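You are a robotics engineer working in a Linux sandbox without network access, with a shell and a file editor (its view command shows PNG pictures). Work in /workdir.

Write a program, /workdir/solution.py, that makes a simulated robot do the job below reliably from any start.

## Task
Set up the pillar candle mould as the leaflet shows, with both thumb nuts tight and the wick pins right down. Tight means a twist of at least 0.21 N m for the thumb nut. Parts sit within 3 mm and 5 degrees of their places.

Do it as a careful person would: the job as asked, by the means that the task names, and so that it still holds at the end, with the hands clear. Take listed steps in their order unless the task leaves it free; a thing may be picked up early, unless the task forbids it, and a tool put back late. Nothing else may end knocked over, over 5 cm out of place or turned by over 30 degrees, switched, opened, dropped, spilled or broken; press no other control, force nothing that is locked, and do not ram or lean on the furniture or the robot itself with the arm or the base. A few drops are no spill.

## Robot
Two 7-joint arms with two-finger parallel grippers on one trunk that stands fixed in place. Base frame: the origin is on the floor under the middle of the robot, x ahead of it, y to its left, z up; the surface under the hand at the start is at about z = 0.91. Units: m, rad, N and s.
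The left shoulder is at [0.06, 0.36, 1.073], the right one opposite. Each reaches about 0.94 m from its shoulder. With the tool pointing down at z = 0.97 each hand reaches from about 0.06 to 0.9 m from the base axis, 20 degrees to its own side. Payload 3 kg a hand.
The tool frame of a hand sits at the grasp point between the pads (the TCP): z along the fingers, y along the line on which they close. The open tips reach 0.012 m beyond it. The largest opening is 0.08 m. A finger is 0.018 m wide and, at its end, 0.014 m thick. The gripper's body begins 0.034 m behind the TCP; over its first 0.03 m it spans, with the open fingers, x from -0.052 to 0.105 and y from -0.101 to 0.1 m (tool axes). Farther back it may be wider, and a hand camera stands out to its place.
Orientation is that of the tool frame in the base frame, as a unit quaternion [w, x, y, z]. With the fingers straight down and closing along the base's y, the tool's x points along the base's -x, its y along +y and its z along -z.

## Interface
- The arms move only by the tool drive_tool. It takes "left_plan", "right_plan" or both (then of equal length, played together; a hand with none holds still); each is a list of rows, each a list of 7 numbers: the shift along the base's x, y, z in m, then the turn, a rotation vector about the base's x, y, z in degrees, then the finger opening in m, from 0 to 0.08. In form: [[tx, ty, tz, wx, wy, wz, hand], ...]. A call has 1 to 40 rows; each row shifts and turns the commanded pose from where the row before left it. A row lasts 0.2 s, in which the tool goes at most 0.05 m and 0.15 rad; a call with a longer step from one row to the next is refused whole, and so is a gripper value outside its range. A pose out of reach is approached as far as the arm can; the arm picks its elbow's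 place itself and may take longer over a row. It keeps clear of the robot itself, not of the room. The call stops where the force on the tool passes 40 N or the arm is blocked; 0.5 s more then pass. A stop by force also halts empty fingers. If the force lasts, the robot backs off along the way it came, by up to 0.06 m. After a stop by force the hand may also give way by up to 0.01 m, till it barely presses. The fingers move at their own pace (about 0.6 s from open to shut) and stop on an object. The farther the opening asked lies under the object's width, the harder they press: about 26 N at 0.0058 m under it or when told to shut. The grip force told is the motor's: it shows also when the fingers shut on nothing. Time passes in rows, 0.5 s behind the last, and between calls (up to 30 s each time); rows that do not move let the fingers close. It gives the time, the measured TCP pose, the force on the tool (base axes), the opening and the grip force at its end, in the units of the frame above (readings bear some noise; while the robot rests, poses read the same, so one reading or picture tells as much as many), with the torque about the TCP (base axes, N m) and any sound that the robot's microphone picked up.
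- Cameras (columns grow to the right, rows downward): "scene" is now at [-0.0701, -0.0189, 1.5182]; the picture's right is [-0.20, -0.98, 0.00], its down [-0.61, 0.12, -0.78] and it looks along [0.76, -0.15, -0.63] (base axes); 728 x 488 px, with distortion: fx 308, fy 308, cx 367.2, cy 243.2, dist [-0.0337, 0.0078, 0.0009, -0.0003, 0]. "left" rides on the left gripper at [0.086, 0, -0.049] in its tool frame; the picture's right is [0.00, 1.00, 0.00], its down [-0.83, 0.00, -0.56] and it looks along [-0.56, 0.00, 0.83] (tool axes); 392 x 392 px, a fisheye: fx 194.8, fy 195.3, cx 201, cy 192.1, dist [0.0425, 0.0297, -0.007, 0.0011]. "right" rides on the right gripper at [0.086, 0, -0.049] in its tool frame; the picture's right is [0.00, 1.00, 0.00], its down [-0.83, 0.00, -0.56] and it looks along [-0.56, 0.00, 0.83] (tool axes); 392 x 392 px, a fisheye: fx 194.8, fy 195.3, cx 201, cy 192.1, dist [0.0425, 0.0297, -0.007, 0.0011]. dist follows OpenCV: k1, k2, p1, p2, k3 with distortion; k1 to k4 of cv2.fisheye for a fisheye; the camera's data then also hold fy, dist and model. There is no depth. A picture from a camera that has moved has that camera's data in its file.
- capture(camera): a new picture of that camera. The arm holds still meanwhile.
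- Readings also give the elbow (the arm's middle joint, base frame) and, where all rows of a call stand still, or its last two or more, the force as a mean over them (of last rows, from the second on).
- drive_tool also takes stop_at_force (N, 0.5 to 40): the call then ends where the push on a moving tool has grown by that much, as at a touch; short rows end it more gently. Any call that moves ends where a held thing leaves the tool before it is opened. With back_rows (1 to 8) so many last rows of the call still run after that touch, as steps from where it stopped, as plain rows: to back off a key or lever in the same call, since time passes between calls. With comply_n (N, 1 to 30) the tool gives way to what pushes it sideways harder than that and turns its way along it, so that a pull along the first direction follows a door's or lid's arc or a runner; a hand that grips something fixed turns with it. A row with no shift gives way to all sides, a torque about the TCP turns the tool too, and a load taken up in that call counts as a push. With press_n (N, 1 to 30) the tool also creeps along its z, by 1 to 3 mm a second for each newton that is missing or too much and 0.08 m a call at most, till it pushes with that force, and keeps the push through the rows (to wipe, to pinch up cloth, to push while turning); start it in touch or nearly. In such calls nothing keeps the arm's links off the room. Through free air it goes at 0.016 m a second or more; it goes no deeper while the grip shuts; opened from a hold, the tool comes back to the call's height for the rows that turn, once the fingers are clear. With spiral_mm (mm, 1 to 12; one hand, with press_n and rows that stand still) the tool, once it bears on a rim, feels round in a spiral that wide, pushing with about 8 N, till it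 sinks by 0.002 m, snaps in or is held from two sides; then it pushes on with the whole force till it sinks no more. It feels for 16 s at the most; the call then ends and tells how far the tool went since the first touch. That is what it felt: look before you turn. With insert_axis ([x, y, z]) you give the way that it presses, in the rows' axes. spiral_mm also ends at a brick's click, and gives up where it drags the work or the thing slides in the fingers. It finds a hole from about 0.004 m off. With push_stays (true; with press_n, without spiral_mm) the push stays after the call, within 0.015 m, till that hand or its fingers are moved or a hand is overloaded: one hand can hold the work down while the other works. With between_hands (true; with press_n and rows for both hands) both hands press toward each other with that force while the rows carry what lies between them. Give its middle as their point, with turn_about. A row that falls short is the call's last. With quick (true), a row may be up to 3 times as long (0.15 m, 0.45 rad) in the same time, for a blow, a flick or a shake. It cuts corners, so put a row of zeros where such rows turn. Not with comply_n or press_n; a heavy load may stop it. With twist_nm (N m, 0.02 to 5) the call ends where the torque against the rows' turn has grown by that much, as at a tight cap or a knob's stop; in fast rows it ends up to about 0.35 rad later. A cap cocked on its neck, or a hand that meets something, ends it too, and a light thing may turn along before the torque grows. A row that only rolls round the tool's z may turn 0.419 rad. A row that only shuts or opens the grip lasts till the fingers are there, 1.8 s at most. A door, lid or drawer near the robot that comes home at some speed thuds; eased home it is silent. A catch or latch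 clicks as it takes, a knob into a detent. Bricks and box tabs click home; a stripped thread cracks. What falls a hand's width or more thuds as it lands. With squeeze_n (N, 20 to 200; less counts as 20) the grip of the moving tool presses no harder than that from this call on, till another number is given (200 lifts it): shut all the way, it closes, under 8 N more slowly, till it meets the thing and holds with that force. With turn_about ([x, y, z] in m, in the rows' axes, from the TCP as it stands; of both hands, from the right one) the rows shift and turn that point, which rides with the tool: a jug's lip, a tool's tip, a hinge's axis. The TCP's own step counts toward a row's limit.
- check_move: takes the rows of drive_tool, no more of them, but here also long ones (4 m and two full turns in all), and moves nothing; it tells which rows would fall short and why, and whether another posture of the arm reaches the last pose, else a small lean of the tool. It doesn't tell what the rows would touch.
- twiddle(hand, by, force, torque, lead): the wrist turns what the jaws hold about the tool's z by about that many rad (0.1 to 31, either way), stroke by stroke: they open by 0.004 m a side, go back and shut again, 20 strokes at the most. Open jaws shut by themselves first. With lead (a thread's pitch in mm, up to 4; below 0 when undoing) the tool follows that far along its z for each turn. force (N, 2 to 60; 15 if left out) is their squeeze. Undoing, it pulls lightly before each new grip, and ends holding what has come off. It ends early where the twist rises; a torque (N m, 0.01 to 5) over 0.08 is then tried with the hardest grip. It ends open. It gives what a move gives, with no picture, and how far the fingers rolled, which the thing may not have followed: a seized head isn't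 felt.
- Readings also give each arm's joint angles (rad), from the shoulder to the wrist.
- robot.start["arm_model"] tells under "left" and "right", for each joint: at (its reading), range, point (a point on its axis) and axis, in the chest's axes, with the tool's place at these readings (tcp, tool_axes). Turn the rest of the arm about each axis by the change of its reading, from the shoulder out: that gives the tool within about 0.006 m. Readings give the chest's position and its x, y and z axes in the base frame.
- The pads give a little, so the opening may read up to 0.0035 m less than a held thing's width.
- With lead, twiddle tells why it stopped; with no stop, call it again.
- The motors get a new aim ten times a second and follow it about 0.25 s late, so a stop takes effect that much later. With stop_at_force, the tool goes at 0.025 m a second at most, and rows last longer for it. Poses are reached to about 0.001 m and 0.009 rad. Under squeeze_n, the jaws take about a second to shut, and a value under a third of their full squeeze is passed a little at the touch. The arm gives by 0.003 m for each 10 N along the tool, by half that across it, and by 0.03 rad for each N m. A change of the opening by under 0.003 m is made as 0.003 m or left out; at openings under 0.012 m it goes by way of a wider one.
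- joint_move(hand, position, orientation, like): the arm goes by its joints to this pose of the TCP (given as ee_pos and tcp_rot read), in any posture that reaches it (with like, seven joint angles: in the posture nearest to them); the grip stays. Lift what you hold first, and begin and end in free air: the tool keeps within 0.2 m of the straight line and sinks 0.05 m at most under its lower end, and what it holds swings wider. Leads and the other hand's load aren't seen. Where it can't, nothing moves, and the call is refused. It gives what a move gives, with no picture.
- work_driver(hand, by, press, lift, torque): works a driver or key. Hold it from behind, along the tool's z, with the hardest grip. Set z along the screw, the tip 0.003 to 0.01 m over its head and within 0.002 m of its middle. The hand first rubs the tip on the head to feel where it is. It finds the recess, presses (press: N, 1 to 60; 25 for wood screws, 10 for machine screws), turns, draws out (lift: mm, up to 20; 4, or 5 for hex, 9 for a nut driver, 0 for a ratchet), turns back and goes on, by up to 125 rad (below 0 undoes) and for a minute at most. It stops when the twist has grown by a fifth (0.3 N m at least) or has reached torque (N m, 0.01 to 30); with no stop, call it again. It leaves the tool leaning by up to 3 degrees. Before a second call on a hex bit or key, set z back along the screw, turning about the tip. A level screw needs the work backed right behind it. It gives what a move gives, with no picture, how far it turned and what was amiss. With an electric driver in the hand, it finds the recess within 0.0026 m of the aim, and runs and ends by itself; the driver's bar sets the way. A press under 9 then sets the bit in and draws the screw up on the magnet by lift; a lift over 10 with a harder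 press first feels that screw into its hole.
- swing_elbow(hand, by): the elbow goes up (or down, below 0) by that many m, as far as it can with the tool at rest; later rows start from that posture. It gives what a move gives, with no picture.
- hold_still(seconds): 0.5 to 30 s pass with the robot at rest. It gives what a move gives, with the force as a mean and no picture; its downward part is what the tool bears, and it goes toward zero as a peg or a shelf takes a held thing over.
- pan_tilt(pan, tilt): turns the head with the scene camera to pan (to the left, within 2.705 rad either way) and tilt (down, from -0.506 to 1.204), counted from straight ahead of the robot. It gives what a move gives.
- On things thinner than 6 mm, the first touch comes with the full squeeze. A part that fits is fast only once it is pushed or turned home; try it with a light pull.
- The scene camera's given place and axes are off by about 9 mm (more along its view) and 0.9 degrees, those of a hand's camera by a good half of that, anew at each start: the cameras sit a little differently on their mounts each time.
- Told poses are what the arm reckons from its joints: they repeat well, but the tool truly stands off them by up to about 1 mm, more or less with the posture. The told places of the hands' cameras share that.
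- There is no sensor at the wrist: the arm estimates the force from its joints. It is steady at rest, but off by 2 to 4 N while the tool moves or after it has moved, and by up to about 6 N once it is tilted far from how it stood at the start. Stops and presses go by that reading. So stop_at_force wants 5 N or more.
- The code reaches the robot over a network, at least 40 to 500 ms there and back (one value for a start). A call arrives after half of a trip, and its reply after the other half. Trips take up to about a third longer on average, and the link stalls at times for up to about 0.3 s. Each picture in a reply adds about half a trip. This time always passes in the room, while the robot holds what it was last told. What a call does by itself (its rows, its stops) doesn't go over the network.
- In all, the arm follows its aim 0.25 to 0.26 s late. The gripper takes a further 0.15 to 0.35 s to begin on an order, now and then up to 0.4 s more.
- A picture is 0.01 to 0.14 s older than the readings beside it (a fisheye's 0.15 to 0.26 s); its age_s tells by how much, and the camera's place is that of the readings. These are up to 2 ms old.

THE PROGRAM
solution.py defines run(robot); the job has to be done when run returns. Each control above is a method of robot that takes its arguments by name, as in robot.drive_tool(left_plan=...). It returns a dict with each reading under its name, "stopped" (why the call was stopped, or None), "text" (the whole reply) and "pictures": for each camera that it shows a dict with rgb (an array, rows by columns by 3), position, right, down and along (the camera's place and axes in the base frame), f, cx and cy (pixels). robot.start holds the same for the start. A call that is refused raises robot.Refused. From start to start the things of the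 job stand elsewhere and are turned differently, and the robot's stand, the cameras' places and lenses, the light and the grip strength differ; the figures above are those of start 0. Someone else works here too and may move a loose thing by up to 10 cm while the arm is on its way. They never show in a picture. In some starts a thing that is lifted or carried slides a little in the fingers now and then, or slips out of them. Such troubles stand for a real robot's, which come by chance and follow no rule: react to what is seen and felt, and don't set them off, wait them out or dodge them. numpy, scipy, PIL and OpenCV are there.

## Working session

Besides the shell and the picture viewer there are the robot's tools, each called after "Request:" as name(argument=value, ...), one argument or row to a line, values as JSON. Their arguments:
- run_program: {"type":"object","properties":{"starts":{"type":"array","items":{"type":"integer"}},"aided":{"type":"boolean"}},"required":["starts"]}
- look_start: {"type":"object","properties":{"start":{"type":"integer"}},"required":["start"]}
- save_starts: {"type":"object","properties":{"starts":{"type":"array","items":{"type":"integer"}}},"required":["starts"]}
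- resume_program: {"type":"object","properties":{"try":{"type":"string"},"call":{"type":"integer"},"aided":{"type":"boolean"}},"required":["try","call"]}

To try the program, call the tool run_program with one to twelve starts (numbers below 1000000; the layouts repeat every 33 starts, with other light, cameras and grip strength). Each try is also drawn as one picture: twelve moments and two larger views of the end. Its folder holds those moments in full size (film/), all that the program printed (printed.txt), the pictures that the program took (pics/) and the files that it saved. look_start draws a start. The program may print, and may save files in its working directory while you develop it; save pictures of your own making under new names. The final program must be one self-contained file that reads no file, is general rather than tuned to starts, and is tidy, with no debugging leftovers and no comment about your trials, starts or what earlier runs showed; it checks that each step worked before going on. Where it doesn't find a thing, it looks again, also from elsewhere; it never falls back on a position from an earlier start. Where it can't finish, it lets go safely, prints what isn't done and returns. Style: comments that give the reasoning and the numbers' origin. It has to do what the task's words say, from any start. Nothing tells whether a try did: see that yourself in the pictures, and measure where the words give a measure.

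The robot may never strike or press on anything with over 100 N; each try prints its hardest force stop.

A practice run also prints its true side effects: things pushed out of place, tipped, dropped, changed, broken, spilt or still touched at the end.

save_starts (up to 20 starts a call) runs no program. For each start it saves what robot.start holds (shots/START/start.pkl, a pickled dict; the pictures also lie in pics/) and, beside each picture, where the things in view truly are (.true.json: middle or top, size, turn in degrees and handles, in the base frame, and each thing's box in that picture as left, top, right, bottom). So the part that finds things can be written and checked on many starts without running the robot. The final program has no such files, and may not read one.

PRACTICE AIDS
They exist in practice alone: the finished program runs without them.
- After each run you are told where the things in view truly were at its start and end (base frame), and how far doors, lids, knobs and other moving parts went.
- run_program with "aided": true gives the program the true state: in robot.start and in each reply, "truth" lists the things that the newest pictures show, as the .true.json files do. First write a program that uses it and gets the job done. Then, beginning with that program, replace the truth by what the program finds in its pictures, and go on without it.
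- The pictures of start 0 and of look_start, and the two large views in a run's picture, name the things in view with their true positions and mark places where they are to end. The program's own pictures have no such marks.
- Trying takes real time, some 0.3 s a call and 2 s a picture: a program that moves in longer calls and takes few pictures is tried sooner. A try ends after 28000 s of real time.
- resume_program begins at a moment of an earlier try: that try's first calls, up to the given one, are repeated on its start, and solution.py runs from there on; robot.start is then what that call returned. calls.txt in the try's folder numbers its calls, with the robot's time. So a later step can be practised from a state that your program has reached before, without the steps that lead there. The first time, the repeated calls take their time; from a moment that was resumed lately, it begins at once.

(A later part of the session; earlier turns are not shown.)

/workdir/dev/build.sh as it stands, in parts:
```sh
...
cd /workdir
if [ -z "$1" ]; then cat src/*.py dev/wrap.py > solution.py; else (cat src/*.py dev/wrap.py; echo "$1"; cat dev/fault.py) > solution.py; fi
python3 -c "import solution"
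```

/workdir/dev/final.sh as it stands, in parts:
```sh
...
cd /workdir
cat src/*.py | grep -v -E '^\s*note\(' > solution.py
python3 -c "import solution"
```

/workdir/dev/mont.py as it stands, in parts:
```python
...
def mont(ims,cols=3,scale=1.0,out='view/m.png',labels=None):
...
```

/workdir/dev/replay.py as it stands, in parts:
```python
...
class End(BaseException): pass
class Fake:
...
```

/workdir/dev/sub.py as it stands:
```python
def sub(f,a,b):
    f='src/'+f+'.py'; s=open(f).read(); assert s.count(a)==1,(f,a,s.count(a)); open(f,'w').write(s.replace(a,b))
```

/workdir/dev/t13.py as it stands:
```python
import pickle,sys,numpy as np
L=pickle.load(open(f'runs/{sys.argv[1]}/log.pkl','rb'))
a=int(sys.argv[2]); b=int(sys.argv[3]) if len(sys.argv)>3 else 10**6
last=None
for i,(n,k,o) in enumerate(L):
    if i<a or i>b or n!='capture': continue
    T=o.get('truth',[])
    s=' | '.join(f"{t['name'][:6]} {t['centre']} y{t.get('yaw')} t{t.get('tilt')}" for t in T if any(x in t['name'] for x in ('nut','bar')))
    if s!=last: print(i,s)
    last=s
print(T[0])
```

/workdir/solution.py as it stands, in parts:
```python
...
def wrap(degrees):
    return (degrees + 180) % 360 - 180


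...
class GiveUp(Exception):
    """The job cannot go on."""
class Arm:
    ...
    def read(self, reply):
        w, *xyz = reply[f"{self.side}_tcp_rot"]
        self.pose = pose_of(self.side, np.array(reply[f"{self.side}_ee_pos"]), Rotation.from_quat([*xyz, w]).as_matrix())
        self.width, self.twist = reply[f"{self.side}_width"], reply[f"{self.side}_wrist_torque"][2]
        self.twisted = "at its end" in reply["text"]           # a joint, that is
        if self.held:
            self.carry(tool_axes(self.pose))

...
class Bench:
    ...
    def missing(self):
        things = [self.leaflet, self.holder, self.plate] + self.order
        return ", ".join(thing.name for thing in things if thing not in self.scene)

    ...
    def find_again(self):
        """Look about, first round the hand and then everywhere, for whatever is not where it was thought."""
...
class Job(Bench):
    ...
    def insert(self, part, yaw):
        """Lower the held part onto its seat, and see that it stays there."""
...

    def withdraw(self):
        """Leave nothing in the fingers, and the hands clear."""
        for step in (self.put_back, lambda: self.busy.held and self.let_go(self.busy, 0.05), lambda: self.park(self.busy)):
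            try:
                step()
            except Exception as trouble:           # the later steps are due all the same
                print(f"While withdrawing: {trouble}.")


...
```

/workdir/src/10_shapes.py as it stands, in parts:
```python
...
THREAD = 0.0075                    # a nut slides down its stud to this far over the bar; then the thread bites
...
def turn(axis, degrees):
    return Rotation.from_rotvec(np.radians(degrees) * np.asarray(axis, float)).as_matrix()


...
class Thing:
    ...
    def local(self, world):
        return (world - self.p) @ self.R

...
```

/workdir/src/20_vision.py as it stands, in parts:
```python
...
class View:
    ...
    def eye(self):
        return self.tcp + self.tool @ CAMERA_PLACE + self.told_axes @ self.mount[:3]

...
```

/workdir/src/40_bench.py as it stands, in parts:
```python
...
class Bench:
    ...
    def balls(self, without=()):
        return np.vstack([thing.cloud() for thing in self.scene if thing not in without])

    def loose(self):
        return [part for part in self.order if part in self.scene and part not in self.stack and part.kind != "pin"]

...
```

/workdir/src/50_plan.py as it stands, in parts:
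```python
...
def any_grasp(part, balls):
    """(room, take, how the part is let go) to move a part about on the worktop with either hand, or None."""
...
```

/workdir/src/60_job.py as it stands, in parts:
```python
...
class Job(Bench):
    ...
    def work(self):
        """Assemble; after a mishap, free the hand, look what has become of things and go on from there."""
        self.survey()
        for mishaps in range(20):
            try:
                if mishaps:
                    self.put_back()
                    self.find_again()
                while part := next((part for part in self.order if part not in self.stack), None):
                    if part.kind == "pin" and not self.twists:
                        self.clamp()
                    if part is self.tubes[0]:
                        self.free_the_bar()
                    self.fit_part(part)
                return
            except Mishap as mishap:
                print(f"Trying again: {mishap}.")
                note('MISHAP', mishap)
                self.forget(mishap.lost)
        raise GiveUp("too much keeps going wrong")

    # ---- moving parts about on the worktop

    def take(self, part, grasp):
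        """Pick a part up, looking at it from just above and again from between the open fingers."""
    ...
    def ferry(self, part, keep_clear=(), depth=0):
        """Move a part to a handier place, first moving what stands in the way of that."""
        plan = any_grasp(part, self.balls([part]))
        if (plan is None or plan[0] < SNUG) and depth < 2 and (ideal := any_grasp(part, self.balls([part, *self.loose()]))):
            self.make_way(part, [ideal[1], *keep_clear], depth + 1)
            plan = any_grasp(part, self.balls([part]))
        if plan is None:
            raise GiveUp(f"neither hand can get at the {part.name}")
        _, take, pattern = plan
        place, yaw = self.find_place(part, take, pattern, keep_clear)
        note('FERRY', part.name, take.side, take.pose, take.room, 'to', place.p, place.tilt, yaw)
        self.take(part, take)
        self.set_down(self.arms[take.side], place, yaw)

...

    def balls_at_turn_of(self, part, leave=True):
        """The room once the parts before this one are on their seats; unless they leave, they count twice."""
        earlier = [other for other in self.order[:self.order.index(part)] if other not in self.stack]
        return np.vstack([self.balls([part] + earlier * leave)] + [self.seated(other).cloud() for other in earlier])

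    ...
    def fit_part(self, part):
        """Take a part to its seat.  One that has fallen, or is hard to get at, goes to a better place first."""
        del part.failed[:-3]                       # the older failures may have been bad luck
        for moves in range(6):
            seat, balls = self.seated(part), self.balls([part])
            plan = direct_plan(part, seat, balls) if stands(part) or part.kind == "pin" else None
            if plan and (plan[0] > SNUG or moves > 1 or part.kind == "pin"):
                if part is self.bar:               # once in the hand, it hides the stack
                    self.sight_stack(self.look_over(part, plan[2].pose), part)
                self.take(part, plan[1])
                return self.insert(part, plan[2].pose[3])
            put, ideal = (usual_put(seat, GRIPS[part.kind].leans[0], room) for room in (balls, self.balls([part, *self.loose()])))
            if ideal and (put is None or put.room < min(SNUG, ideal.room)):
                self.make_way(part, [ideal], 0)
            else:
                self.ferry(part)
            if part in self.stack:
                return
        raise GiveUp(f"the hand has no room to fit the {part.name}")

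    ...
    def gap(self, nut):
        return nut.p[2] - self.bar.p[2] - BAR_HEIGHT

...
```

```bash
cd /workdir && cat dev/mont.py; cat src/20_vision.py; ls dev
```

```text
import sys,pickle,numpy as np,cv2
def mont(ims,cols=3,scale=1.0,out='view/m.png',labels=None):
    ims=[cv2.resize(np.ascontiguousarray(i),None,fx=scale,fy=scale,interpolation=cv2.INTER_CUBIC) for i in ims]
    h=max(i.shape[0] for i in ims); w=max(i.shape[1] for i in ims)
    rows=(len(ims)+cols-1)//cols
    W=np.zeros((rows*h,cols*w,3),np.uint8)
    for k,i in enumerate(ims):
        if i.ndim==2: i=np.dstack([i]*3)
        i=i.copy()
        if labels: cv2.putText(i,str(labels[k]),(4,14),cv2.FONT_HERSHEY_SIMPLEX,0.5,(255,0,255),1)
        W[(k//cols)*h:(k//cols)*h+i.shape[0],(k%cols)*w:(k%cols)*w+i.shape[1]]=i
    cv2.imwrite(out,W[...,::-1])
# ---------------------------------------------------------------------------------------------
# Seeing
# ---------------------------------------------------------------------------------------------
CAMERA_PLACE = np.array([0.086, 0, -0.049])                    # in the tool frame, as described
CAMERA_AXES = np.array([[0, 1, 0], [-0.8272, 0, -0.5619], [-0.5619, 0, 0.8272]]).T
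WORKTOP = (0.40, 1.06, -0.72, 0.30)                            # x and y range that the arms can work in
CELL = 0.002                                                   # of the maps on which parts are sought

# The parts' colours against the worktop's, as the hand cameras show them.
PAINT = {"red": (0.64, 0.26, 0.24), "yellow": (0.72, 0.60, 0.24), "blue": (0.25, 0.36, 0.61),
         "nut": (0.73, 0.59, 0.28), "bar": (0.49, 0.78, 0.59), "holder": (0.76, 0.62, 0.48)}
# Edges are sought in the mix of red, green and blue in which a part's own colour cancels, so that
# its shading makes none.  The clear tubes only tint what is behind them.  The pins' heads are
# dark, which against the green bar shows in the green alone.
EDGE_MIX = {name: 1.2 * unit(np.multiply(rgb, sum(rgb) / np.dot(rgb, rgb)) - 1) for name, rgb in PAINT.items()}
EDGE_MIX.update(tube=np.array([-1, 0, 1]), pin=np.array([0, -0.6, 0]))


class View:
    """A hand camera's picture with its pose.  mount (shift, turn) corrects the camera's seat."""

    def __init__(self, picture, tcp, opening, mount):
        self.focal = np.array([picture["f"], picture["fy"]])
        self.centre = np.array([picture["cx"], picture["cy"]])
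        self.dist, self.mount = np.array(picture["dist"]), mount
        u, _, vt = np.linalg.svd(np.array([picture["right"], picture["down"], picture["along"]]).T)
        self.told_axes = u @ vt                    # told with one decimal more than the tool's turn
        self.tcp, self.tool = np.array(tcp), self.told_axes @ CAMERA_AXES.T
        self.clear = self.mask(picture["rgb"].shape[:2], opening)
        rgb = picture["rgb"].astype(np.float32) + 4          # the offset calms the hue of dark pixels
        self.rgb = cv2.GaussianBlur(rgb / self.white(rgb), (0, 0), 0.6)
        self.maps = {}

    @property
    def eye(self):
        return self.tcp + self.tool @ CAMERA_PLACE + self.told_axes @ self.mount[:3]

    @property
    def axes(self):
        return self.told_axes @ Rotation.from_rotvec(self.mount[3:]).as_matrix()

    def project(self, points):
        """OpenCV's fisheye model."""
        q = (np.asarray(points) - self.eye) @ self.axes
        off = np.hypot(q[..., 0], q[..., 1]) + 1e-12
        angle = np.arctan2(off, q[..., 2])
        bent = angle * np.polyval([*self.dist[::-1], 1], np.minimum(angle, 1.5) ** 2)
        return (q[..., :2] * (bent / off)[..., None] * self.focal + self.centre).astype(np.float32)

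    def mask(self, shape, opening):
        """1 where the picture shows the room: inside the lens's circle and off the hand itself."""
        clear = np.zeros(shape, np.uint8)
        cv2.circle(clear, tuple(int(c) for c in self.centre), int(1.08 * self.focal[0]), 1, -1)
        strips = [(-0.024, 0.024, y, y + 0.02, -0.06, -0.034) for y in np.arange(-0.11, 0.1, 0.02)]
        for box in strips + finger_boxes(opening):
            corners = np.stack(np.meshgrid(box[0:2], box[2:4], box[4:6]), -1).reshape(-1, 3)
            hull = cv2.convexHull(self.project(self.tcp + corners @ self.tool.T).round().astype(np.int32))
            cv2.fillConvexPoly(clear, hull, 0)
            if box in strips:
                left, top, width, height = cv2.boundingRect(hull)
                clear[max(top + height // 2, 0):, max(left, 0):max(left + width, 0)] = 0
        return cv2.erode(clear, np.ones((7, 7), np.uint8), borderValue=0).astype(np.float32)

    def white(self, rgb):
        """The worktop's colour, which fills most of what lies below the hand."""
        grid = np.stack(np.meshgrid(np.arange(0.52, 0.84, 0.008), np.arange(-0.54, 0.15, 0.008), TABLE), -1)[:, :, 0]
        pixels = self.project(grid)
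        weight = sample(self.clear, pixels) / np.linalg.norm(grid - self.eye, axis=-1) ** 2
        colours, weight = sample(rgb, pixels)[weight > 0], weight[weight > 0]
        if len(colours) < 50:
            return np.percentile(rgb[self.clear > 0], 60, axis=0).astype(np.float32)
        pale = colours.min(1) > 0.7 * colours.max(1)
        order = np.argsort(colours.sum(1))
        rank = np.cumsum((weight * (pale + 1e-3))[order])
        return np.median(colours[order][(rank > 0.4 * rank[-1]) & (rank < 0.8 * rank[-1]) & (pale[order] | (pale.sum() < 20))], 0)

    def likeness(self, colour):
        """For each pixel, 0 to 1: how well its hue, taken against the worktop's, suits a kind of part."""
        if colour not in self.maps:
            log = np.log(cv2.GaussianBlur(self.rgb, (0, 0), 0.7))
            red, blue, light = log[..., 0] - log[..., 1], log[..., 2] - log[..., 1], log.mean(2)
            warm = ramp(red, -0.02, 0.06) * ramp(red, 0.55, 0.4)
            self.maps = {
                "red": ramp(red, 0.45, 0.7),
                "yellow": warm * ramp(blue, -0.55, -0.85),
                "blue": ramp(blue, 0.33, 0.48),
                "nut": warm * ramp(blue, -0.22, -0.5),
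                "holder": ramp(red, 0.1, 0.17) * ramp(red, 0.45, 0.35) * ramp(blue, -0.18, -0.28) * ramp(blue, -0.65, -0.5),
                "bar": ramp(red, -0.2, -0.35) * ramp(blue, -0.03, -0.13),
                "tube": ramp(blue - red, 0.06, 0.3) * ramp(blue, 0.45, 0.3) * ramp(blue, -0.05, 0.03),
                "pin": ramp(light, -0.6, -0.95) * ramp(abs(red) + abs(blue), 0.45, 0.25)}
        return self.maps[colour]


def sample(image, pixels, how=cv2.INTER_LINEAR):
    """The image's values at an (n, m, 2) array of pixel places; 0 outside."""
    return cv2.remap(image, pixels.astype(np.float32), None, how)


def match_edges(view, things, scene, reach):
    """Seek the things' outlines in a picture, up to reach pixels to either side of where they should be.

    Gives for each outline point in sight: whose it is, the point, the pixels that it moves per
    metre, how many pixels away the edge lies, and whether there is an edge at all.
    """
    eye, parts = view.eye, []
    for index, thing in enumerate(things):
        away = np.linalg.norm(thing.middle - eye)
        if away < 0.55:                            # beyond that a pixel spans 3 mm
            outline = thing.outline(eye, 3 * away / view.focal[0])
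            parts.append((np.full(len(outline[0]), index), *outline))
    if not sum(len(part[0]) for part in parts):
        return None
    owner, points, tangents, normals, plain = (np.concatenate(part) for part in zip(*parts))
    pixels = view.project(points)
    seen = sample(view.clear, pixels[None])[0] > 0.99
    for other in scene:
        foreign = seen & (owner != (things.index(other) if other in things else -1))
        if foreign.any():
            seen[foreign] = other.entry(eye, points[foreign], -0.0005) > 0.999
    if not seen.any():
        return None
    owner, points, tangents, normals, plain, pixels = (a[seen] for a in (owner, points, tangents, normals, plain, pixels))
    along = unit(view.project(points + 0.0005 * tangents) - pixels)
    across = (view.project(points + 0.0005 * normals) - pixels) / 0.0005
    across -= along * (across * along).sum(1, keepdims=True)
    scale = np.linalg.norm(across, axis=1)
    steps = np.arange(-reach - 1.5, reach + 1.6, 0.5)
    line = pixels[:, None] + steps[None, :, None] * unit(across)[:, None]
    profile = sum(sample(view.rgb, line + k * along[:, None], cv2.INTER_CUBIC) for k in (-1, 0, 1)) / 3
    drop, steps = profile[:, :-4] - profile[:, 4:], steps[2:-2]
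    strength = np.linalg.norm(drop, axis=2) / 2    # bare metal may be lighter or darker than the worktop
    for index, thing in enumerate(things):
        own = (owner == index) & ~plain
        if own.any() and thing.colour in EDGE_MIX:
            strength[own] = drop[own] @ EDGE_MIX[thing.colour]
        if own.any() and thing.colour in PAINT:    # the part's colour has to lie inside the edge
            strength[own] *= cv2.blur(sample(view.likeness(thing.colour), line[own, :-4]), (5, 1)) > 0.15
    strength *= sample(view.clear, line[:, 2:-2]) > 0.99
    best = (strength * np.exp(-0.5 * (steps / (1.3 * reach)) ** 2)).argmax(1)
    found = (best > 0) & (best < len(steps) - 1)
    rows, best = np.arange(len(best)), np.clip(best, 1, len(steps) - 2)
    before, peak, after = (strength[rows, best + k] for k in (-1, 0, 1))
    offset = steps[best] + np.clip(0.25 * (before - after) / (before - 2 * peak + after - 1e-9), -0.5, 0.5)
    offset += 0.25 * ~plain                        # the light worktop bleeds a quarter pixel over a part
    found &= peak > np.array([0.025 if thing.kind in ("tube", "plate") else 0.05 for thing in things])[owner]
    return owner, points, normals * scale[:, None], offset, found


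SLIDE = np.eye(6)[[0, 1]]                          # motions (shift, turn) of a round part on the worktop
SLIDE_AND_TURN = np.eye(6)[[0, 1, 5]]              # and of a long one
LIFT, ANY_MOTION = np.eye(6)[[2]], np.eye(6)


def fit(views, groups, scene, reaches=(6, 4, 2.5, 2), mounts=()):
    """Move groups of things, and the cameras' seats, until the outlines lie on the pictures' edges.

    groups holds (things, motions): the things of a group move as one, by the given motions about
    the first one's middle.  Robust least squares, with the search narrowing from round to round.
    """
    things = [thing for members, _ in groups for thing in members]
    group_of = np.array([g for g, (members, _) in enumerate(groups) for _ in members])
    first = np.cumsum([0] + [len(motions) for _, motions in groups] + [6] * len(mounts))
    # A pixel of doubt per edge point weighs against 2 cm or 0.2 rad of doubt about a motion.
    damping = np.concatenate([abs(motions) @ np.repeat([50.0, 5.0], 3) for _, motions in groups]
                             + [np.repeat([100.0, 50.0], 3)] * len(mounts)) ** 2
    for reach in reaches:
        jacobians, offsets, seen, hits = [], [], np.zeros(len(things)), np.zeros(len(things))
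        for view in views:
            match = match_edges(view, things, scene, reach)
            if match is None:
                continue
            owner, points, gain, offset, found = match
            seen += np.bincount(owner, minlength=len(things))
            near = abs(offset) < np.maximum(1.2, 0.0009 * np.linalg.norm(gain, axis=1))    # close up, the chamfers show
            hits += np.bincount(owner[found & near], minlength=len(things))
            jacobian = np.zeros((len(owner), first[-1]))
            for g, (members, motions) in enumerate(groups):
                own = group_of[owner] == g
                lever = np.cross(points[own] - members[0].middle, gain[own])
                jacobian[own, first[g]:first[g + 1]] = np.hstack([gain[own], lever]) @ motions.T
            for m, mount in enumerate(mounts, len(groups)):
                if mount is view.mount:
                    lever = np.cross(points - view.eye, gain)
                    jacobian[:, first[m]:first[m + 1]] = -np.hstack([gain @ view.told_axes, lever @ view.told_axes])
            jacobians.append(jacobian[found])
            offsets.append(offset[found])
        for thing, hit, count in zip(things, hits, seen):
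            thing.support, thing.sighted = hit / max(count, 15), count         # a few points prove nothing
        if not jacobians:
            return
        jacobian, offset, step = np.vstack(jacobians), np.concatenate(offsets), np.zeros(first[-1])
        for width in np.array([1, 0.5, 0.25, 0.25, 0.25]) * reach:
            weighted = jacobian.T / (1 + ((offset - jacobian @ step) / width) ** 2)
            step = np.linalg.solve(weighted @ jacobian + np.diag(damping), weighted @ offset)
        for g, (members, motions) in enumerate(groups):
            motion, pivot = step[first[g]:first[g + 1]] @ motions, members[0].middle
            rotation = Rotation.from_rotvec(motion[3:]).as_matrix()
            for thing in members:
                thing.p, thing.R = pivot + rotation @ (thing.p - pivot) + motion[:3], rotation @ thing.R
        for m, mount in enumerate(mounts, len(groups)):
            mount += step[first[m]:first[m + 1]]


class Map:
    """A grid over the worktop, on which pictures are laid out as seen at some height."""

    def __init__(self, bounds=WORKTOP):
        self.xy = np.stack(np.meshgrid(np.arange(*bounds[:2], CELL), np.arange(*bounds[2:], CELL)), -1)
        self.top = np.ones(self.xy.shape[:2], np.uint8)        # 1 on the worktop

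    def find_top(self, views):
        """The worktop is the hull of the largest pale patch; the wall beyond it has the tubes' tint."""
        pale = self.mean(views, [view.rgb.min(2) for view in views], 0) > 0.75
        pale = cv2.morphologyEx(pale.astype(np.uint8), cv2.MORPH_OPEN, np.ones((9, 9), np.uint8))
        patches = cv2.findContours(pale, cv2.RETR_EXTERNAL, cv2.CHAIN_APPROX_SIMPLE)[0]
        if patches:
            self.top = cv2.fillConvexPoly(0 * pale, cv2.convexHull(max(patches, key=cv2.contourArea)), 1)

    def lay(self, view, image, height):
        """The image on the level at height, and how much each cell counts: near and unhidden ones most."""
        points = np.dstack([self.xy, np.full(self.xy.shape[:2], TABLE + height)])
        pixels = view.project(points)
        weight = sample(view.clear, pixels) * np.minimum(0.3 / np.linalg.norm(points - view.eye, axis=2), 1) ** 3
        return sample(image, pixels), weight.astype(np.float32)

    def mean(self, views, images, height):
        layers = [self.lay(view, image, height) for view, image in zip(views, images)]
        return sum(value * weight for value, weight in layers) / (sum(weight for _, weight in layers) + 0.03)

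    def colour(self, views, colour, height):
        """The views' mean likeness.  Only what truly is at that height adds up; drawings do not."""
        return self.top * self.mean(views, [view.likeness(colour) for view in views], height)

    def grain(self, views, height):
        """The views' mean edge direction, as cosine and sine of twice its angle, so that light-to-dark
        and dark-to-light agree."""
        total, weights = 0, 0.03
        for view in views:
            grey, weight = self.lay(view, np.log(view.rgb.mean(2)), height)
            dx, dy = (cv2.Sobel(cv2.GaussianBlur(grey, (0, 0), 0.7), cv2.CV_32F, k, 1 - k, scale=1 / 8) for k in (1, 0))
            weight = cv2.erode(weight, np.ones((5, 5), np.uint8))
            total = total + np.dstack([dx * dx - dy * dy, 2 * dx * dy]) * (weight / (dx * dx + dy * dy + 0.02 ** 2))[..., None]
            weights = weights + weight
        return cv2.GaussianBlur(total / weights[..., None], (0, 0), 0.8)

    def distance(self, thing):
        """Of each cell from a thing's main solid, level with that solid's middle."""
        points = np.dstack([self.xy, np.full(self.xy.shape[:2], thing.middle[2])])
        solid = thing.solids[0]
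        q = abs(thing.local(points) - solid.centre)
        if solid.round:
            q[..., 0], q[..., 1] = np.hypot(q[..., 0], q[..., 1]), 0
        return np.linalg.norm(np.maximum(q - solid.half, 0), axis=2)

    def peak(self, score):
        index = np.unravel_index(score.argmax(), score.shape)
        return float(score[index]), np.append(self.xy[index], TABLE)


def stencil(thing, margin):
    """Plus over a thing's footprint, minus over a band round it: a blob of just that size scores 1."""
    solid = thing.solids[0]
    span = np.ceil((np.linalg.norm(solid.half) + 2 * margin) / CELL) * CELL
    distance = Map((-span, span + CELL / 2, -span, span + CELL / 2)).distance(
        thing.moved(thing.p - thing.middle * [1, 1, 0]))
    inside, band = distance == 0, (distance > margin) & (distance < 2 * margin)
    return (inside / inside.sum() - band / band.sum()).astype(np.float32)


def plate_stencil(yaw):
    """The directions of the plate's top edges and pocket rims, in the form that Map.grain gives."""
    span = int(0.135 / CELL)
    corners = [np.array([0.125 * a, 0.042 * b, 0]) for a, b in ((-1, -1), (1, -1), (1, 1), (-1, 1))]
    curves = [segment(corners[k - 1], corners[k], CELL) for k in range(4)]
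    curves += [circle(POCKET_AT[size] * X, POCKET_RADIUS[size] - 0.001, CELL) for size in SIZES]
    points, tangents = (np.vstack(part) @ turn(Z, yaw).T for part in zip(*curves))
    kernel = np.zeros((2 * span + 1, 2 * span + 1, 2), np.float32)
    cells, (tx, ty) = np.round(points / CELL).astype(int) + span, tangents.T[:2]
    np.add.at(kernel, (cells[:, 1], cells[:, 0]), np.stack([ty * ty - tx * tx, -2 * tx * ty], 1) / len(points))
    return kernel


def correlate(image, kernel):
    return cv2.filter2D(image, -1, kernel, borderType=cv2.BORDER_CONSTANT)


def seek(views, thing, grid, known, count=1):
    """The count likeliest places on the grid, off the known things, of a thing at its present
    height and tilt: (score, thing)."""
    if thing.kind == "plate":
        grain = grid.grain(views, PLATE_HEIGHT)
        options = [(turn(Z, yaw), sum(correlate(grain[..., k], plate_stencil(yaw)[..., k]) for k in (0, 1)))
                   for yaw in range(0, 360, 3)]
    else:
        levels = (-0.036, -0.01, 0.02) if thing.kind == "tube" and not thing.has_heading else (0,)
        likeness = np.mean([grid.colour(views, thing.colour, thing.middle[2] - TABLE + level) for level in levels], 0)
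        turns = [turn(Z, yaw) @ thing.R for yaw in range(0, 180 if thing.has_heading else 1, 12 if thing.solids[0].round else 3)]
        options = [(R, correlate(likeness.astype(np.float32), stencil(thing.moved(thing.p, R), 0.008))) for R in turns]
    scores, results = np.array([score for _, score in options]), []
    least = thing.solids[0].half[:2].min()
    free = np.all([grid.distance(other) > 0.6 * least for other in known] + [np.ones(scores.shape[1:], bool)], 0)
    for _ in range(count):
        best = (scores * free).reshape(len(options), -1).max(1).argmax()
        score, place = grid.peak(scores[best] * free)
        results.append((score, thing.centred(np.append(place[:2], thing.middle[2]), options[best][0])))
        free &= grid.distance(results[-1][1]) > least
    return results


def line_strength(view, points, aside):
    """How clearly a thin line, lighter or darker than both its sides, runs through each of an (n, m, 3) array of points."""
    left, middle, right = (sample(view.rgb, view.project(points + k * aside)) for k in (-1, 0, 1))
    strength = np.linalg.norm(middle - (left + right) / 2, axis=2) - np.linalg.norm(left - right, axis=2) / 2
    return np.clip(strength, 0, 0.12) * (sample(view.clear, view.project(points)) > 0.99)


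def turn_to_shaft(views, pin, span):
    """Turn a lying pin about its head, by up to span either way, to where its shaft shows."""
    turns = np.array([turn(Z, yaw) @ pin.R for yaw in np.arange(-span, span, 0.5)])
    points = pin.middle - turns[:, None, :, 2] * np.arange(0.014, PIN_SHAFT + 0.008, 0.002)[:, None]
    aside = 0.0045 * unit(np.cross(Z, turns[:, None, :, 2]))
    strengths = sum(line_strength(view, points, aside) for view in views).mean(1)
    found = pin.centred(pin.middle, turns[strengths.argmax()])
    pin.p, pin.R = found.p, found.R


def find_leaflet(views):
    """The leaflet, as the leaning plane on which the pictures' ink agrees best, or None."""
    def ink(view):
        grey, clear = np.log(view.rgb.min(2)), view.clear
        fine, coarse = (cv2.GaussianBlur(grey * clear, (0, 0), k) / (cv2.GaussianBlur(clear, (0, 0), k) + 1e-3) for k in (3, 9))
        return np.clip(fine - coarse, -0.1, 0.1)

    def agreement(x, yaw):
        """For each upright strip of the plane, the mean product of the ink in pairs of pictures."""
        sheet = Thing("leaflet", p=(x, np.mean(WORKTOP[2:]), TABLE), R=turn(Z, yaw) @ turn(Y, LEAFLET_LEAN))
        points = sheet.world(np.stack(np.meshgrid(0, across, np.arange(0.01, 0.29, 0.012)), -1)[:, 0])
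        values, weights = [], []
        for view, image in zip(views, inks):
            pixels = view.project(points)
            weights.append(sample(view.clear, pixels) * np.minimum(0.35 / np.linalg.norm(points - view.eye, axis=2), 1) ** 2)
            values.append(sample(image, pixels) * weights[-1])
        pairs = [np.sum(a, 0) ** 2 - np.sum(np.square(a), 0) for a in (values, weights)]
        strips = np.convolve((pairs[0] / (pairs[1] + 0.3)).mean(1), np.ones(41) / 41, "same")      # the sheet's width
        return strips.max(), x, yaw, sheet.moved(sheet.world(across[strips.argmax()] * Y))

    inks, across = [ink(view) for view in views], np.arange(-0.45, 0.45, 0.01)
    coarse = [agreement(x, yaw) for x in np.arange(0.70, 1.02, 0.012) for yaw in range(-20, 21, 5)]
    _, x0, yaw0, _ = max(coarse, key=lambda result: result[0])
    score, _, _, sheet = max((agreement(x0 + x, yaw0 + yaw) for x in np.linspace(-0.008, 0.008, 5) for yaw in (-3, -1.5, 0, 1.5, 3)),
                             key=lambda result: result[0])
    return sheet if score > 2 * np.median([result[0] for result in coarse]) else None
P0.pkl
P0cam.pkl
P0tcp.pkl
aid.py
ba1.py
ba2.py
base0.py
base1.py
base2.py
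build.sh
calls.py
cam.py
chk1.py
col.py
core.py
d1.py
d1b.py
d2.py
d3.py
d4.py
drift.py
drift2.py
e1.py
e2.py
e3.py
e4.py
e5.py
e6.py
e7.py
ex1.py
ex10.py
ex11.py
ex12.py
ex2.py
ex3.py
ex4.py
ex5.py
ex6.py
ex7.py
ex8.py
ex9.py
fault.py
final.sh
fit020.pkl
gaps.py
gaps2.py
mc.py
mklog.py
mont.py
p1.py
p2.py
p3.py
p4.py
plot.py
q1.py
q2.py
q3.py
rec.sh
rect.py
rel.py
replay.py
scene_0.pkl
scene_1.pkl
scene_10.pkl
scene_11.pkl
scene_2.pkl
scene_3.pkl
scene_4.pkl
scene_5.pkl
scene_6.pkl
scene_7.pkl
scene_8.pkl
slides.py
sub.py
summ.py
sv1.py
sv2.py
t1.py
t13.py
t2.py
t3.py
t4.py
t5.py
t6.py
t7.py
tw.py
w2.py
wall.py
wrap.py
x0.py
x1.py
x2.py
x3.py
x4.py
```

```bash
cd /workdir && cat dev/replay.py dev/x4.py dev/sub.py; head -30 dev/e7.py
```

```text
import sys,pickle,glob,time,numpy as np
sys.path.insert(0,'dev')
from mont import mont
np.set_printoptions(precision=4,suppress=True,linewidth=200)
class End(BaseException): pass
class Fake:
    replay=True
    class Refused(Exception): pass
    def __init__(s,r,stop=None): s.log=pickle.load(open(r+'/log.pkl','rb')); s.start=s.log[0][2]; s.i=0; s.stop=stop
    def __getattr__(s,name):
        def call(**kw):
            s.i+=1
            if s.i>=len(s.log) or s.log[s.i][0]!=name or (s.stop and s.i>s.stop): raise End(f'diverged/ended at {s.i} {name}')
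            return s.log[s.i][2]
        return call
def truths(log):
    T={}
    for _,_,o in log:
        for t in o.get('truth',[]): T[(t['name'],tuple(t['centre']))]=t
    return list(T.values())
def _sv(s):
    s.hand.go(s.hand.aim + 0.06 * UP, rest=2)
    for side in ('left', 'right'): _REC.start['pictures'][side] = _REC.capture(camera=side)['pictures'][side]
    s.cones[0].become(s.cones[0].moved((0.598, -0.422, TABLE)).resting(turn(X, 180))); s.scene.append(s.cones[0])
    _survey0(s)
_survey0 = Job.survey; Job.survey = _sv
_fit_part = Job.fit_part
def _fp(s, part):
    if s.order.index(part) > 0: raise GiveUp('practice over')
    _fit_part(s, part)
Job.fit_part = _fp
def sub(f,a,b):
    f='src/'+f+'.py'; s=open(f).read(); assert s.count(a)==1,(f,a,s.count(a)); open(f,'w').write(s.replace(a,b))
import sys; B=sys.argv[1:]; sys.argv=sys.argv[:1]; __name__='x'
exec(open('dev/e4.py').read()); exec(open('dev/mont.py').read())
def draw(v,pic,things,scale=2):
    im=cv2.resize(np.ascontiguousarray(pic),None,fx=scale,fy=scale,interpolation=cv2.INTER_CUBIC)
    for t in things:
        P=v.project(t.outline(v.eye,0.004)[0])
        for x,y in P: cv2.circle(im,(int((x+.5)*scale),int((y+.5)*scale)),1,(255,0,255) if t.kind=='plate' else (255,255,0),-1)
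    return im
```

```bash
cd /workdir && export OMP_NUM_THREADS=1 && cat > dev/state.py <<'E'
# python3 dev/state.py RUN [STOP]: replay the run's own program offline and save the job's state at its give-up (or at call STOP)
import sys,pickle,importlib.util,numpy as np
sys.path.insert(0,'dev')
from replay import *
run='runs/'+sys.argv[1]; stop=int(sys.argv[2]) if len(sys.argv)>2 else None
spec=importlib.util.spec_from_file_location('old',run+'/solution.py'); S=importlib.util.module_from_spec(spec); spec.loader.exec_module(S)
jobs=[]; init=S.Job.__init__
def ji(s,r): init(s,r); jobs.append(s)
S.Job.__init__=ji
def wd(s): raise End('withdraw')
S.Job.withdraw=wd
f=Fake(run,stop)
try: S.run(f)
except End as e: print('end',e)
j=jobs[0]; names=['plate','holder','leaflet']; things=[j.plate,j.holder,j.leaflet]+j.order
st=dict(call=f.i,things=[(t.p.tolist(),t.R.tolist(),t in j.scene,t.rims) for t in things],stack=[things.index(t) for t in j.stack],
        mounts={k:a.mount.tolist() for k,a in j.arms.items()},top=np.packbits(j.grid.top).tobytes(),twists=j.twists,busy=j.busy.side)
pickle.dump(st,open(f'dev/state_{sys.argv[1]}.pkl','wb')); print('call',f.i,[ (t.name,t.p.round(3).tolist()) for t in things if t in j.scene and t not in j.stack])
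E
cat > dev/restore.py <<'E'

def _restore(j, st):
    things = [j.plate, j.holder, j.leaflet] + j.order
    for t, (p, R, known, rims) in zip(things, st['things']):
        t.p, t.R, t.rims = np.array(p), np.array(R), rims
        if known: j.scene.append(t)
    j.stack = [things[k] for k in st['stack']]
    for k, a in j.arms.items(): a.mount[:] = st['mounts'][k]
    j.grid.top = np.unpackbits(np.frombuffer(st['top'], np.uint8))[:j.grid.top.size].reshape(j.grid.top.shape).copy()
    j.twists, j.busy = st['twists'], j.arms[st['busy']]
E
cat > dev/resb.py <<'E'
# python3 dev/resb.py RUN "stop after part index": build solution.py that goes on from the saved state
import sys,pickle,glob,zlib,base64
st=open(f'dev/state_{sys.argv[1]}.pkl','rb').read(); last=int(sys.argv[2]) if len(sys.argv)>2 else 99
src=''.join(open(f).read() for f in sorted(glob.glob('src/*.py'))+['dev/wrap.py','dev/restore.py'])
src+=f'''
import zlib,base64
def _sv(s):
    _restore(s, pickle.loads(zlib.decompress(base64.b64decode({base64.b64encode(zlib.compress(st))!r}))))
    if s.missing(): s.find_again()
Job.survey=_sv
_fit_part = Job.fit_part
def _fp(s, part):
    if s.order.index(part) > {last}: raise GiveUp('practice over')
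    _fit_part(s, part)
Job.fit_part = _fp
_clamp = Job.clamp
def _cl(s):
    if {last} < 9: raise GiveUp('practice over')
    _clamp(s)
Job.clamp = _cl
'''
open('solution.py','w').write(src); print('resume at call',pickle.loads(st)['call'])
E
(timeout 550 python3 dev/state.py 044_start14 | tail -3 &) ; timeout 550 python3 dev/state.py 044_start10 | tail -3
```

```text
Stopping: neither hand can get at the bar.
end withdraw
call 262 [('holder', [0.708, -0.461, 0.91]), ('leaflet', [0.848, -0.22, 0.91]), ('bar', [0.544, -0.232, 0.91]), ('nut', [0.573, -0.51, 0.91]), ('nut', [0.6, -0.387, 0.91]), ('pin', [0.684, -0.417, 0.916]), ('pin', [0.71, -0.463, 0.916]), ('pin', [0.73, -0.497, 0.916])]
Stopping: neither hand can get at the nut.
end withdraw
call 443 [('holder', [0.772, -0.433, 0.91]), ('leaflet', [0.864, -0.08, 0.91]), ('nut', [0.663, -0.29, 0.931]), ('pin', [0.762, -0.384, 0.916]), ('pin', [0.78, -0.475, 0.916]), ('pin', [0.772, -0.436, 0.916])]
```

```bash
cd /workdir && export OMP_NUM_THREADS=1 && cat > /tmp/ed.py <<'E'
exec(open('dev/sub.py').read())
sub('60_job', "                while part := next((part for part in self.order if part not in self.stack), None):", "                while part := self.next_part():")
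sub('60_job', """        raise GiveUp("too much keeps going wrong")
""", """        raise GiveUp("too much keeps going wrong")

    def next_part(self):
        return next((part for part in self.order if part not in self.stack), None)
""")
sub('60_job', """        if plan is None:
            raise GiveUp(f"neither hand can get at the {part.name}")
        _, take, pattern = plan
""", """        if plan is None:
            self.uncover(part)
            return self.ferry(part, keep_clear, depth)
        _, take, pattern = plan
""")
sub('60_job', """    def balls_at_turn_of(self""", '''    def uncover(self, part):
        """For a part that has fallen too near the mould: take the topmost one off again, if no nut has bitten yet."""
        upper = [other for other in self.order if other in self.stack and other.kind != "cone"]
        ideal = any_grasp(part, self.balls([part, *self.loose(), *upper]))
        if not upper or not ideal or any(nut in upper and self.gap(nut) < THREAD - 0.0005 for nut in self.nuts):
            raise GiveUp(f"neither hand can get at the {part.name}")
        self.stack.remove(upper[-1])
        self.ferry(upper[-1], [ideal[1]], 1)

    def balls_at_turn_of(self''')
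sub('60_job', """            if part in self.stack:
                return
        raise GiveUp(f"the hand has no room""", """            if part is not self.next_part():       # it has fallen onto its seat, or others have had to come off
                return
        raise GiveUp(f"the hand has no room""")
E
python3 /tmp/ed.py && cat > dev/u1.py <<'E'
import sys,pickle,glob,types
src=''.join(open(f).read() for f in sorted(glob.glob('src/*.py'))+['dev/restore.py'])
note=lambda *a: print('  note',*a)
exec(src)
np.set_printoptions(precision=3,suppress=True,linewidth=200)
def load(run):
    L=pickle.load(open(f'runs/{run}/log.pkl','rb')); R=types.SimpleNamespace(start=L[0][2]); j=Job(R); _restore(j,pickle.load(open(f'dev/state_{run}.pkl','rb'))); return j
if __name__=='__main__':
    j=load(sys.argv[1]); part=j.next_part(); print(part.name,part.p,part.tilt,j.plate.local(part.middle))
    upper=[o for o in j.order if o in j.stack and o.kind!='cone']
    for k in range(len(upper)+1):
        pl=any_grasp(part,j.balls([part,*upper[len(upper)-k:]])); print(k,pl and (pl[0],pl[1].side,pl[1].pose,pl[2].tilt))
E
python3 dev/u1.py 044_start14; python3 dev/u1.py 044_start10
```

```text
bar [ 0.544 -0.232  0.91 ] 0.0 [ 0.005 -0.119  0.006]
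0 None
1 (0.01, 'right', array([  0.547,  -0.292,   0.925, -86.916,  10.   ,   0.   ]), np.float64(0.0))
2 (0.01, 'right', array([  0.544,  -0.232,   0.925, -86.916,  10.   ,   0.   ]), np.float64(0.0))
3 (0.01, 'right', array([ 0.544, -0.232,  0.925, 93.084, 10.   ,  0.   ]), np.float64(0.0))
nut [ 0.663 -0.29   0.931] 35.66945721245852 [ 0.118 -0.02   0.029]
0 None
1 None
2 (np.float64(-0.001029391447233993), 'right', array([  0.655,  -0.294,   0.944,  34.874, -35.   ,   0.   ]), np.float64(0.6694572124585201))
3 (np.float64(-0.001029391447233993), 'right', array([  0.655,  -0.294,   0.944,  34.874, -35.   ,   0.   ]), np.float64(0.6694572124585201))
4 (np.float64(-0.001029391447233993), 'right', array([  0.655,  -0.294,   0.944,  34.874, -35.   ,   0.   ]), np.float64(0.6694572124585201))
5 (np.float64(-0.001029391447233993), 'right', array([  0.655,  -0.294,   0.944,  34.874, -35.   ,   0.   ]), np.float64(0.6694572124585201))
```

```bash
cd /workdir && python3 dev/resb.py 044_start14 6 && python3 -c "import solution"
```

```text
resume at call 262
```

Request:
resume_program(
  try="044_start14",
  call=262,
  aided=true,
)

```text
start 14: the program ran to its end; ended at 607 s after 99 calls; force stops 0; side effects: none; picture: runs/045_start14/film.png
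truly, at the start (base frame, m): mould plate middle [0.663, -0.217, 0.978], turned -86.0 degrees; red silicone cone middle [0.792, -0.117, 0.922], turned -2.0 degrees; narrow mould tube middle [0.792, -0.289, 0.95], turned -110.0 degrees; yellow silicone cone middle [0.733, -0.005, 0.922], turned 160.0 degrees; medium mould tube middle [0.519, -0.015, 0.95], turned 95.0 degrees; blue silicone cone middle [0.616, 0.024, 0.922], turned 16.0 degrees; wide mould tube middle [0.895, 0.103, 0.95], turned -84.0 degrees; clamp bar middle [0.509, -0.261, 0.916], turned -88.0 degrees; wick pin middle [0.685, -0.418, 0.977], turned 30.0 degrees; wick pin middle [0.71, -0.461, 0.977], turned 30.0 degrees; wick pin middle [0.731, -0.498, 0.977], turned 30.0 degrees; thumb nut middle [0.601, -0.386, 0.917], turned -119.0 degrees; thumb nut middle [0.574, -0.51, 0.917], turned -8.0 degrees; pin holder middle [0.709, -0.459, 0.932], turned -60.0 degrees
truly, at the end (base frame, m): mould plate middle [0.663, -0.217, 0.978], turned -86.0 degrees; red silicone cone middle [0.658, -0.153, 0.934], turned -174.0 degrees; narrow mould tube middle [0.657, -0.152, 0.976], turned 88.0 degrees; yellow silicone cone middle [0.663, -0.217, 0.934], turned 106.0 degrees; medium mould tube middle [0.663, -0.218, 0.976], turned 71.0 degrees; blue silicone cone middle [0.668, -0.281, 0.934], turned 64.0 degrees; wide mould tube middle [0.668, -0.281, 0.976], turned -18.0 degrees; clamp bar middle [0.663, -0.217, 1.022], turned 94.0 degrees; wick pin middle [0.685, -0.418, 0.977], turned 30.0 degrees; wick pin middle [0.71, -0.461, 0.977], turned 30.0 degrees; wick pin middle [0.731, -0.498, 0.977], turned 30.0 degrees; thumb nut middle [0.601, -0.386, 0.917], turned -119.0 degrees; thumb nut middle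 [0.574, -0.51, 0.917], turned -8.0 degrees
truly, parts that move: sink unit cupboard door turns from 0 (shut) to 94 (open) degrees: 0 at the start, 0 to 0 on the way, 0 at the end
Stopping: practice over.
Not done: nut, nut, pin, pin, pin, tightening the nuts
```

```bash
cd /workdir && grep -E "FERRY|set down|PLACED|MISHAP|insert|stop" runs/045_start14/notes.txt | cut -c1-200; python3 dev/resb.py 044_start10 8 && python3 -c "import solution"
```

```text
   0.0 #0 FERRY wide tube right [0.6672,-0.2812,1.0064,56.3973,10.,0.] 0.01 to [0.656,0.016,0.91] 0 77.25
 483.8 #18 stop stopped in row 4 (right hand): the force on the tool changed 
 483.8 #18 set down wide tube [0.656,0.016,0.91] 0 -3.499e-06
 487.4 #21 FERRY bar right [0.5468,-0.2919,0.9254,-86.9159,10.,0.] 0.01 to [0.512,-0.224,0.91] 0 90
 522.4 #39 stop stopped in row 3 (right hand): the force on the tool changed 
 522.4 #39 set down bar [0.512,-0.224,0.91] 0 0.0004
 558.6 #64 insert wide tube [0.,0.] short 0.1999 [-0.1427,-0.2555]
 561.8 #67 PLACED wide tube 0.2316 0.6641 128
 598.8 #94 insert bar [0.,0.] short -0.3 [-0.1176,0.122]
 602.0 #97 PLACED bar 1.313 0.8908 119
resume at call 443
```

Request:
resume_program(
  try="044_start10",
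  call=443,
  aided=true,
)

```text
start 10: the program ran to its end; ended at 918 s after 1 calls; force stops 0; side effects: none; picture: runs/046_start10/film.png
truly, at the start (base frame, m): mould plate middle [0.678, -0.175, 0.978], turned -90.0 degrees; red silicone cone middle [0.655, 0.013, 0.922], turned -30.0 degrees; narrow mould tube middle [0.587, 0.109, 0.95], turned 39.0 degrees; yellow silicone cone middle [0.797, -0.203, 0.922], turned 62.0 degrees; medium mould tube middle [0.704, 0.148, 0.95], turned -163.0 degrees; blue silicone cone middle [0.572, 0.026, 0.922], turned 108.0 degrees; wide mould tube middle [0.749, 0.06, 0.95], turned -51.0 degrees; clamp bar middle [0.525, -0.197, 0.916], turned -81.0 degrees; wick pin middle [0.763, -0.386, 0.977], turned 11.0 degrees; wick pin middle [0.772, -0.435, 0.977], turned 11.0 degrees; wick pin middle [0.78, -0.477, 0.977], turned 11.0 degrees; thumb nut middle [0.635, -0.36, 0.917], turned -159.0 degrees; thumb nut middle [0.563, -0.493, 0.917], turned 153.0 degrees; pin holder middle [0.772, -0.433, 0.932], turned -79.0 degrees
truly, at the end (base frame, m): mould plate middle [0.678, -0.175, 0.978], turned -90.0 degrees; red silicone cone middle [0.678, -0.11, 0.934], turned 119.0 degrees; narrow mould tube middle [0.678, -0.11, 0.976], turned -97.0 degrees; yellow silicone cone middle [0.679, -0.175, 0.934], turned -21.0 degrees; medium mould tube middle [0.679, -0.176, 0.976], turned 31.0 degrees; blue silicone cone middle [0.679, -0.239, 0.934], turned 43.0 degrees; wide mould tube middle [0.678, -0.239, 0.976], turned 160.0 degrees; clamp bar middle [0.679, -0.174, 1.022], turned -90.0 degrees; wick pin middle [0.763, -0.386, 0.977], turned 11.0 degrees; wick pin middle [0.772,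 -0.435, 0.977], turned 11.0 degrees; wick pin middle [0.78, -0.477, 0.977], turned 11.0 degrees; thumb nut middle [0.678, -0.069, 1.043], turned -126.0 degrees; thumb nut middle [0.658, -0.292, 0.935], turned 154.0 degrees
truly, parts that move: sink unit cupboard door turns from 0 (shut) to 94 (open) degrees: 0 at the start, 0 to 0 on the way, 0 at the end
Stopping: neither hand can get at the nut.
Not done: nut, pin, pin, pin, tightening the nuts
```

```bash
cd /workdir && export OMP_NUM_THREADS=1 && tail -8 runs/046_start10/notes.txt | cut -c1-150; python3 dev/t13.py 044_start10 424 | cut -c1-250; python3 - <<'E'
import pickle,sys
sys.path.insert(0,'dev')
from mont import mont
L=pickle.load(open('runs/044_start10/log.pkl','rb'))
ims=[(i,list(o['pictures'].values())[0]['rgb']) for i,(n,k,o) in enumerate(L) if n=='capture' and 424<i<=443]
mont([m[60:330,60:330] for i,m in ims],4,1.3,labels=[i for i,m in ims])
E
```

```text
    ~~~~~~~~~~^^^^^^
  File "solution.py", line 1573, in ferry
    self.uncover(part)
    ~~~~~~~~~~~~^^^^^^
  File "solution.py", line 1592, in uncover
    raise GiveUp(f"neither hand can get at the {part.name}")
<run_path>.GiveUp: neither hand can get at the nut

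427 clamp  [0.679, -0.174, 1.022] y-90.0 t0 | thumb  [0.678, -0.069, 1.043] y-126.0 t0 | thumb  [0.658, -0.292, 0.935] y154.0 t0
{'name': 'mould plate', 'centre': [0.678, -0.175, 0.978], 'size': [0.25, 0.084, 0.136], 'yaw': -90.0, 'tilt': 0, 'foot_top_z': [0.91, 1.046]}
```

View /workdir/view/m.png

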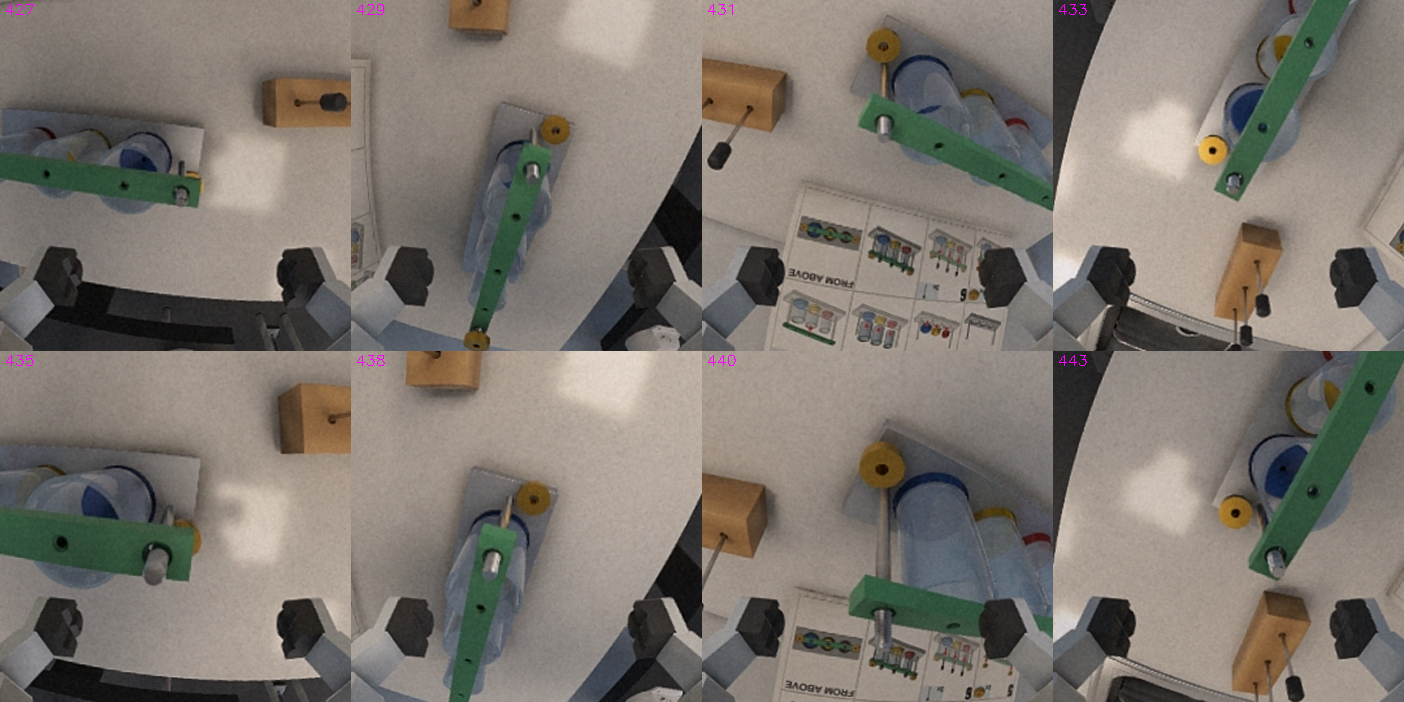

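```bash
cd /workdir && export OMP_NUM_THREADS=1 && cat > /tmp/u2.py <<'E'
import sys; __name__='x'; exec(open('dev/u1.py').read())
j=load('044_start10'); part=j.next_part()
for R,z in ((np.eye(3),0.928),(turn(X,180),0.943)):
    part.p,part.R=np.array([0.658,-0.292,z]),R
    upper=[o for o in j.order if o in j.stack and o.kind!='cone']
    for k in (0,1,2,3,5):
        pl=any_grasp(part,j.balls([part,*upper[len(upper)-k:]])); print(k,pl and (pl[0],pl[1].side,pl[1].pose,pl[2].tilt))
E
python3 /tmp/u2.py
```

```text
0 None
1 None
2 (np.float64(-0.0014404742061136441), 'right', array([  0.658,  -0.292,   0.945, -68.513,  40.   ,   0.   ]), np.float64(0.0))
3 (np.float64(0.001719101855727538), 'right', array([  0.658,  -0.292,   0.945, -96.513,  30.   ,   0.   ]), np.float64(0.0))
5 (np.float64(0.001719101855727538), 'right', array([  0.658,  -0.292,   0.945, -96.513,  30.   ,   0.   ]), np.float64(0.0))
0 None
1 None
2 (np.float64(-0.001044018878696974), 'right', array([  0.655,  -0.294,   0.944,  30.487, -35.   ,   0.   ]), np.float64(95.0))
3 (np.float64(-0.001047958691515119), 'right', array([  0.655,  -0.294,   0.944,  31.487, -35.   ,   0.   ]), np.float64(95.0))
5 (np.float64(-0.001047958691515119), 'right', array([  0.655,  -0.294,   0.944,  31.487, -35.   ,   0.   ]), np.float64(95.0))
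```

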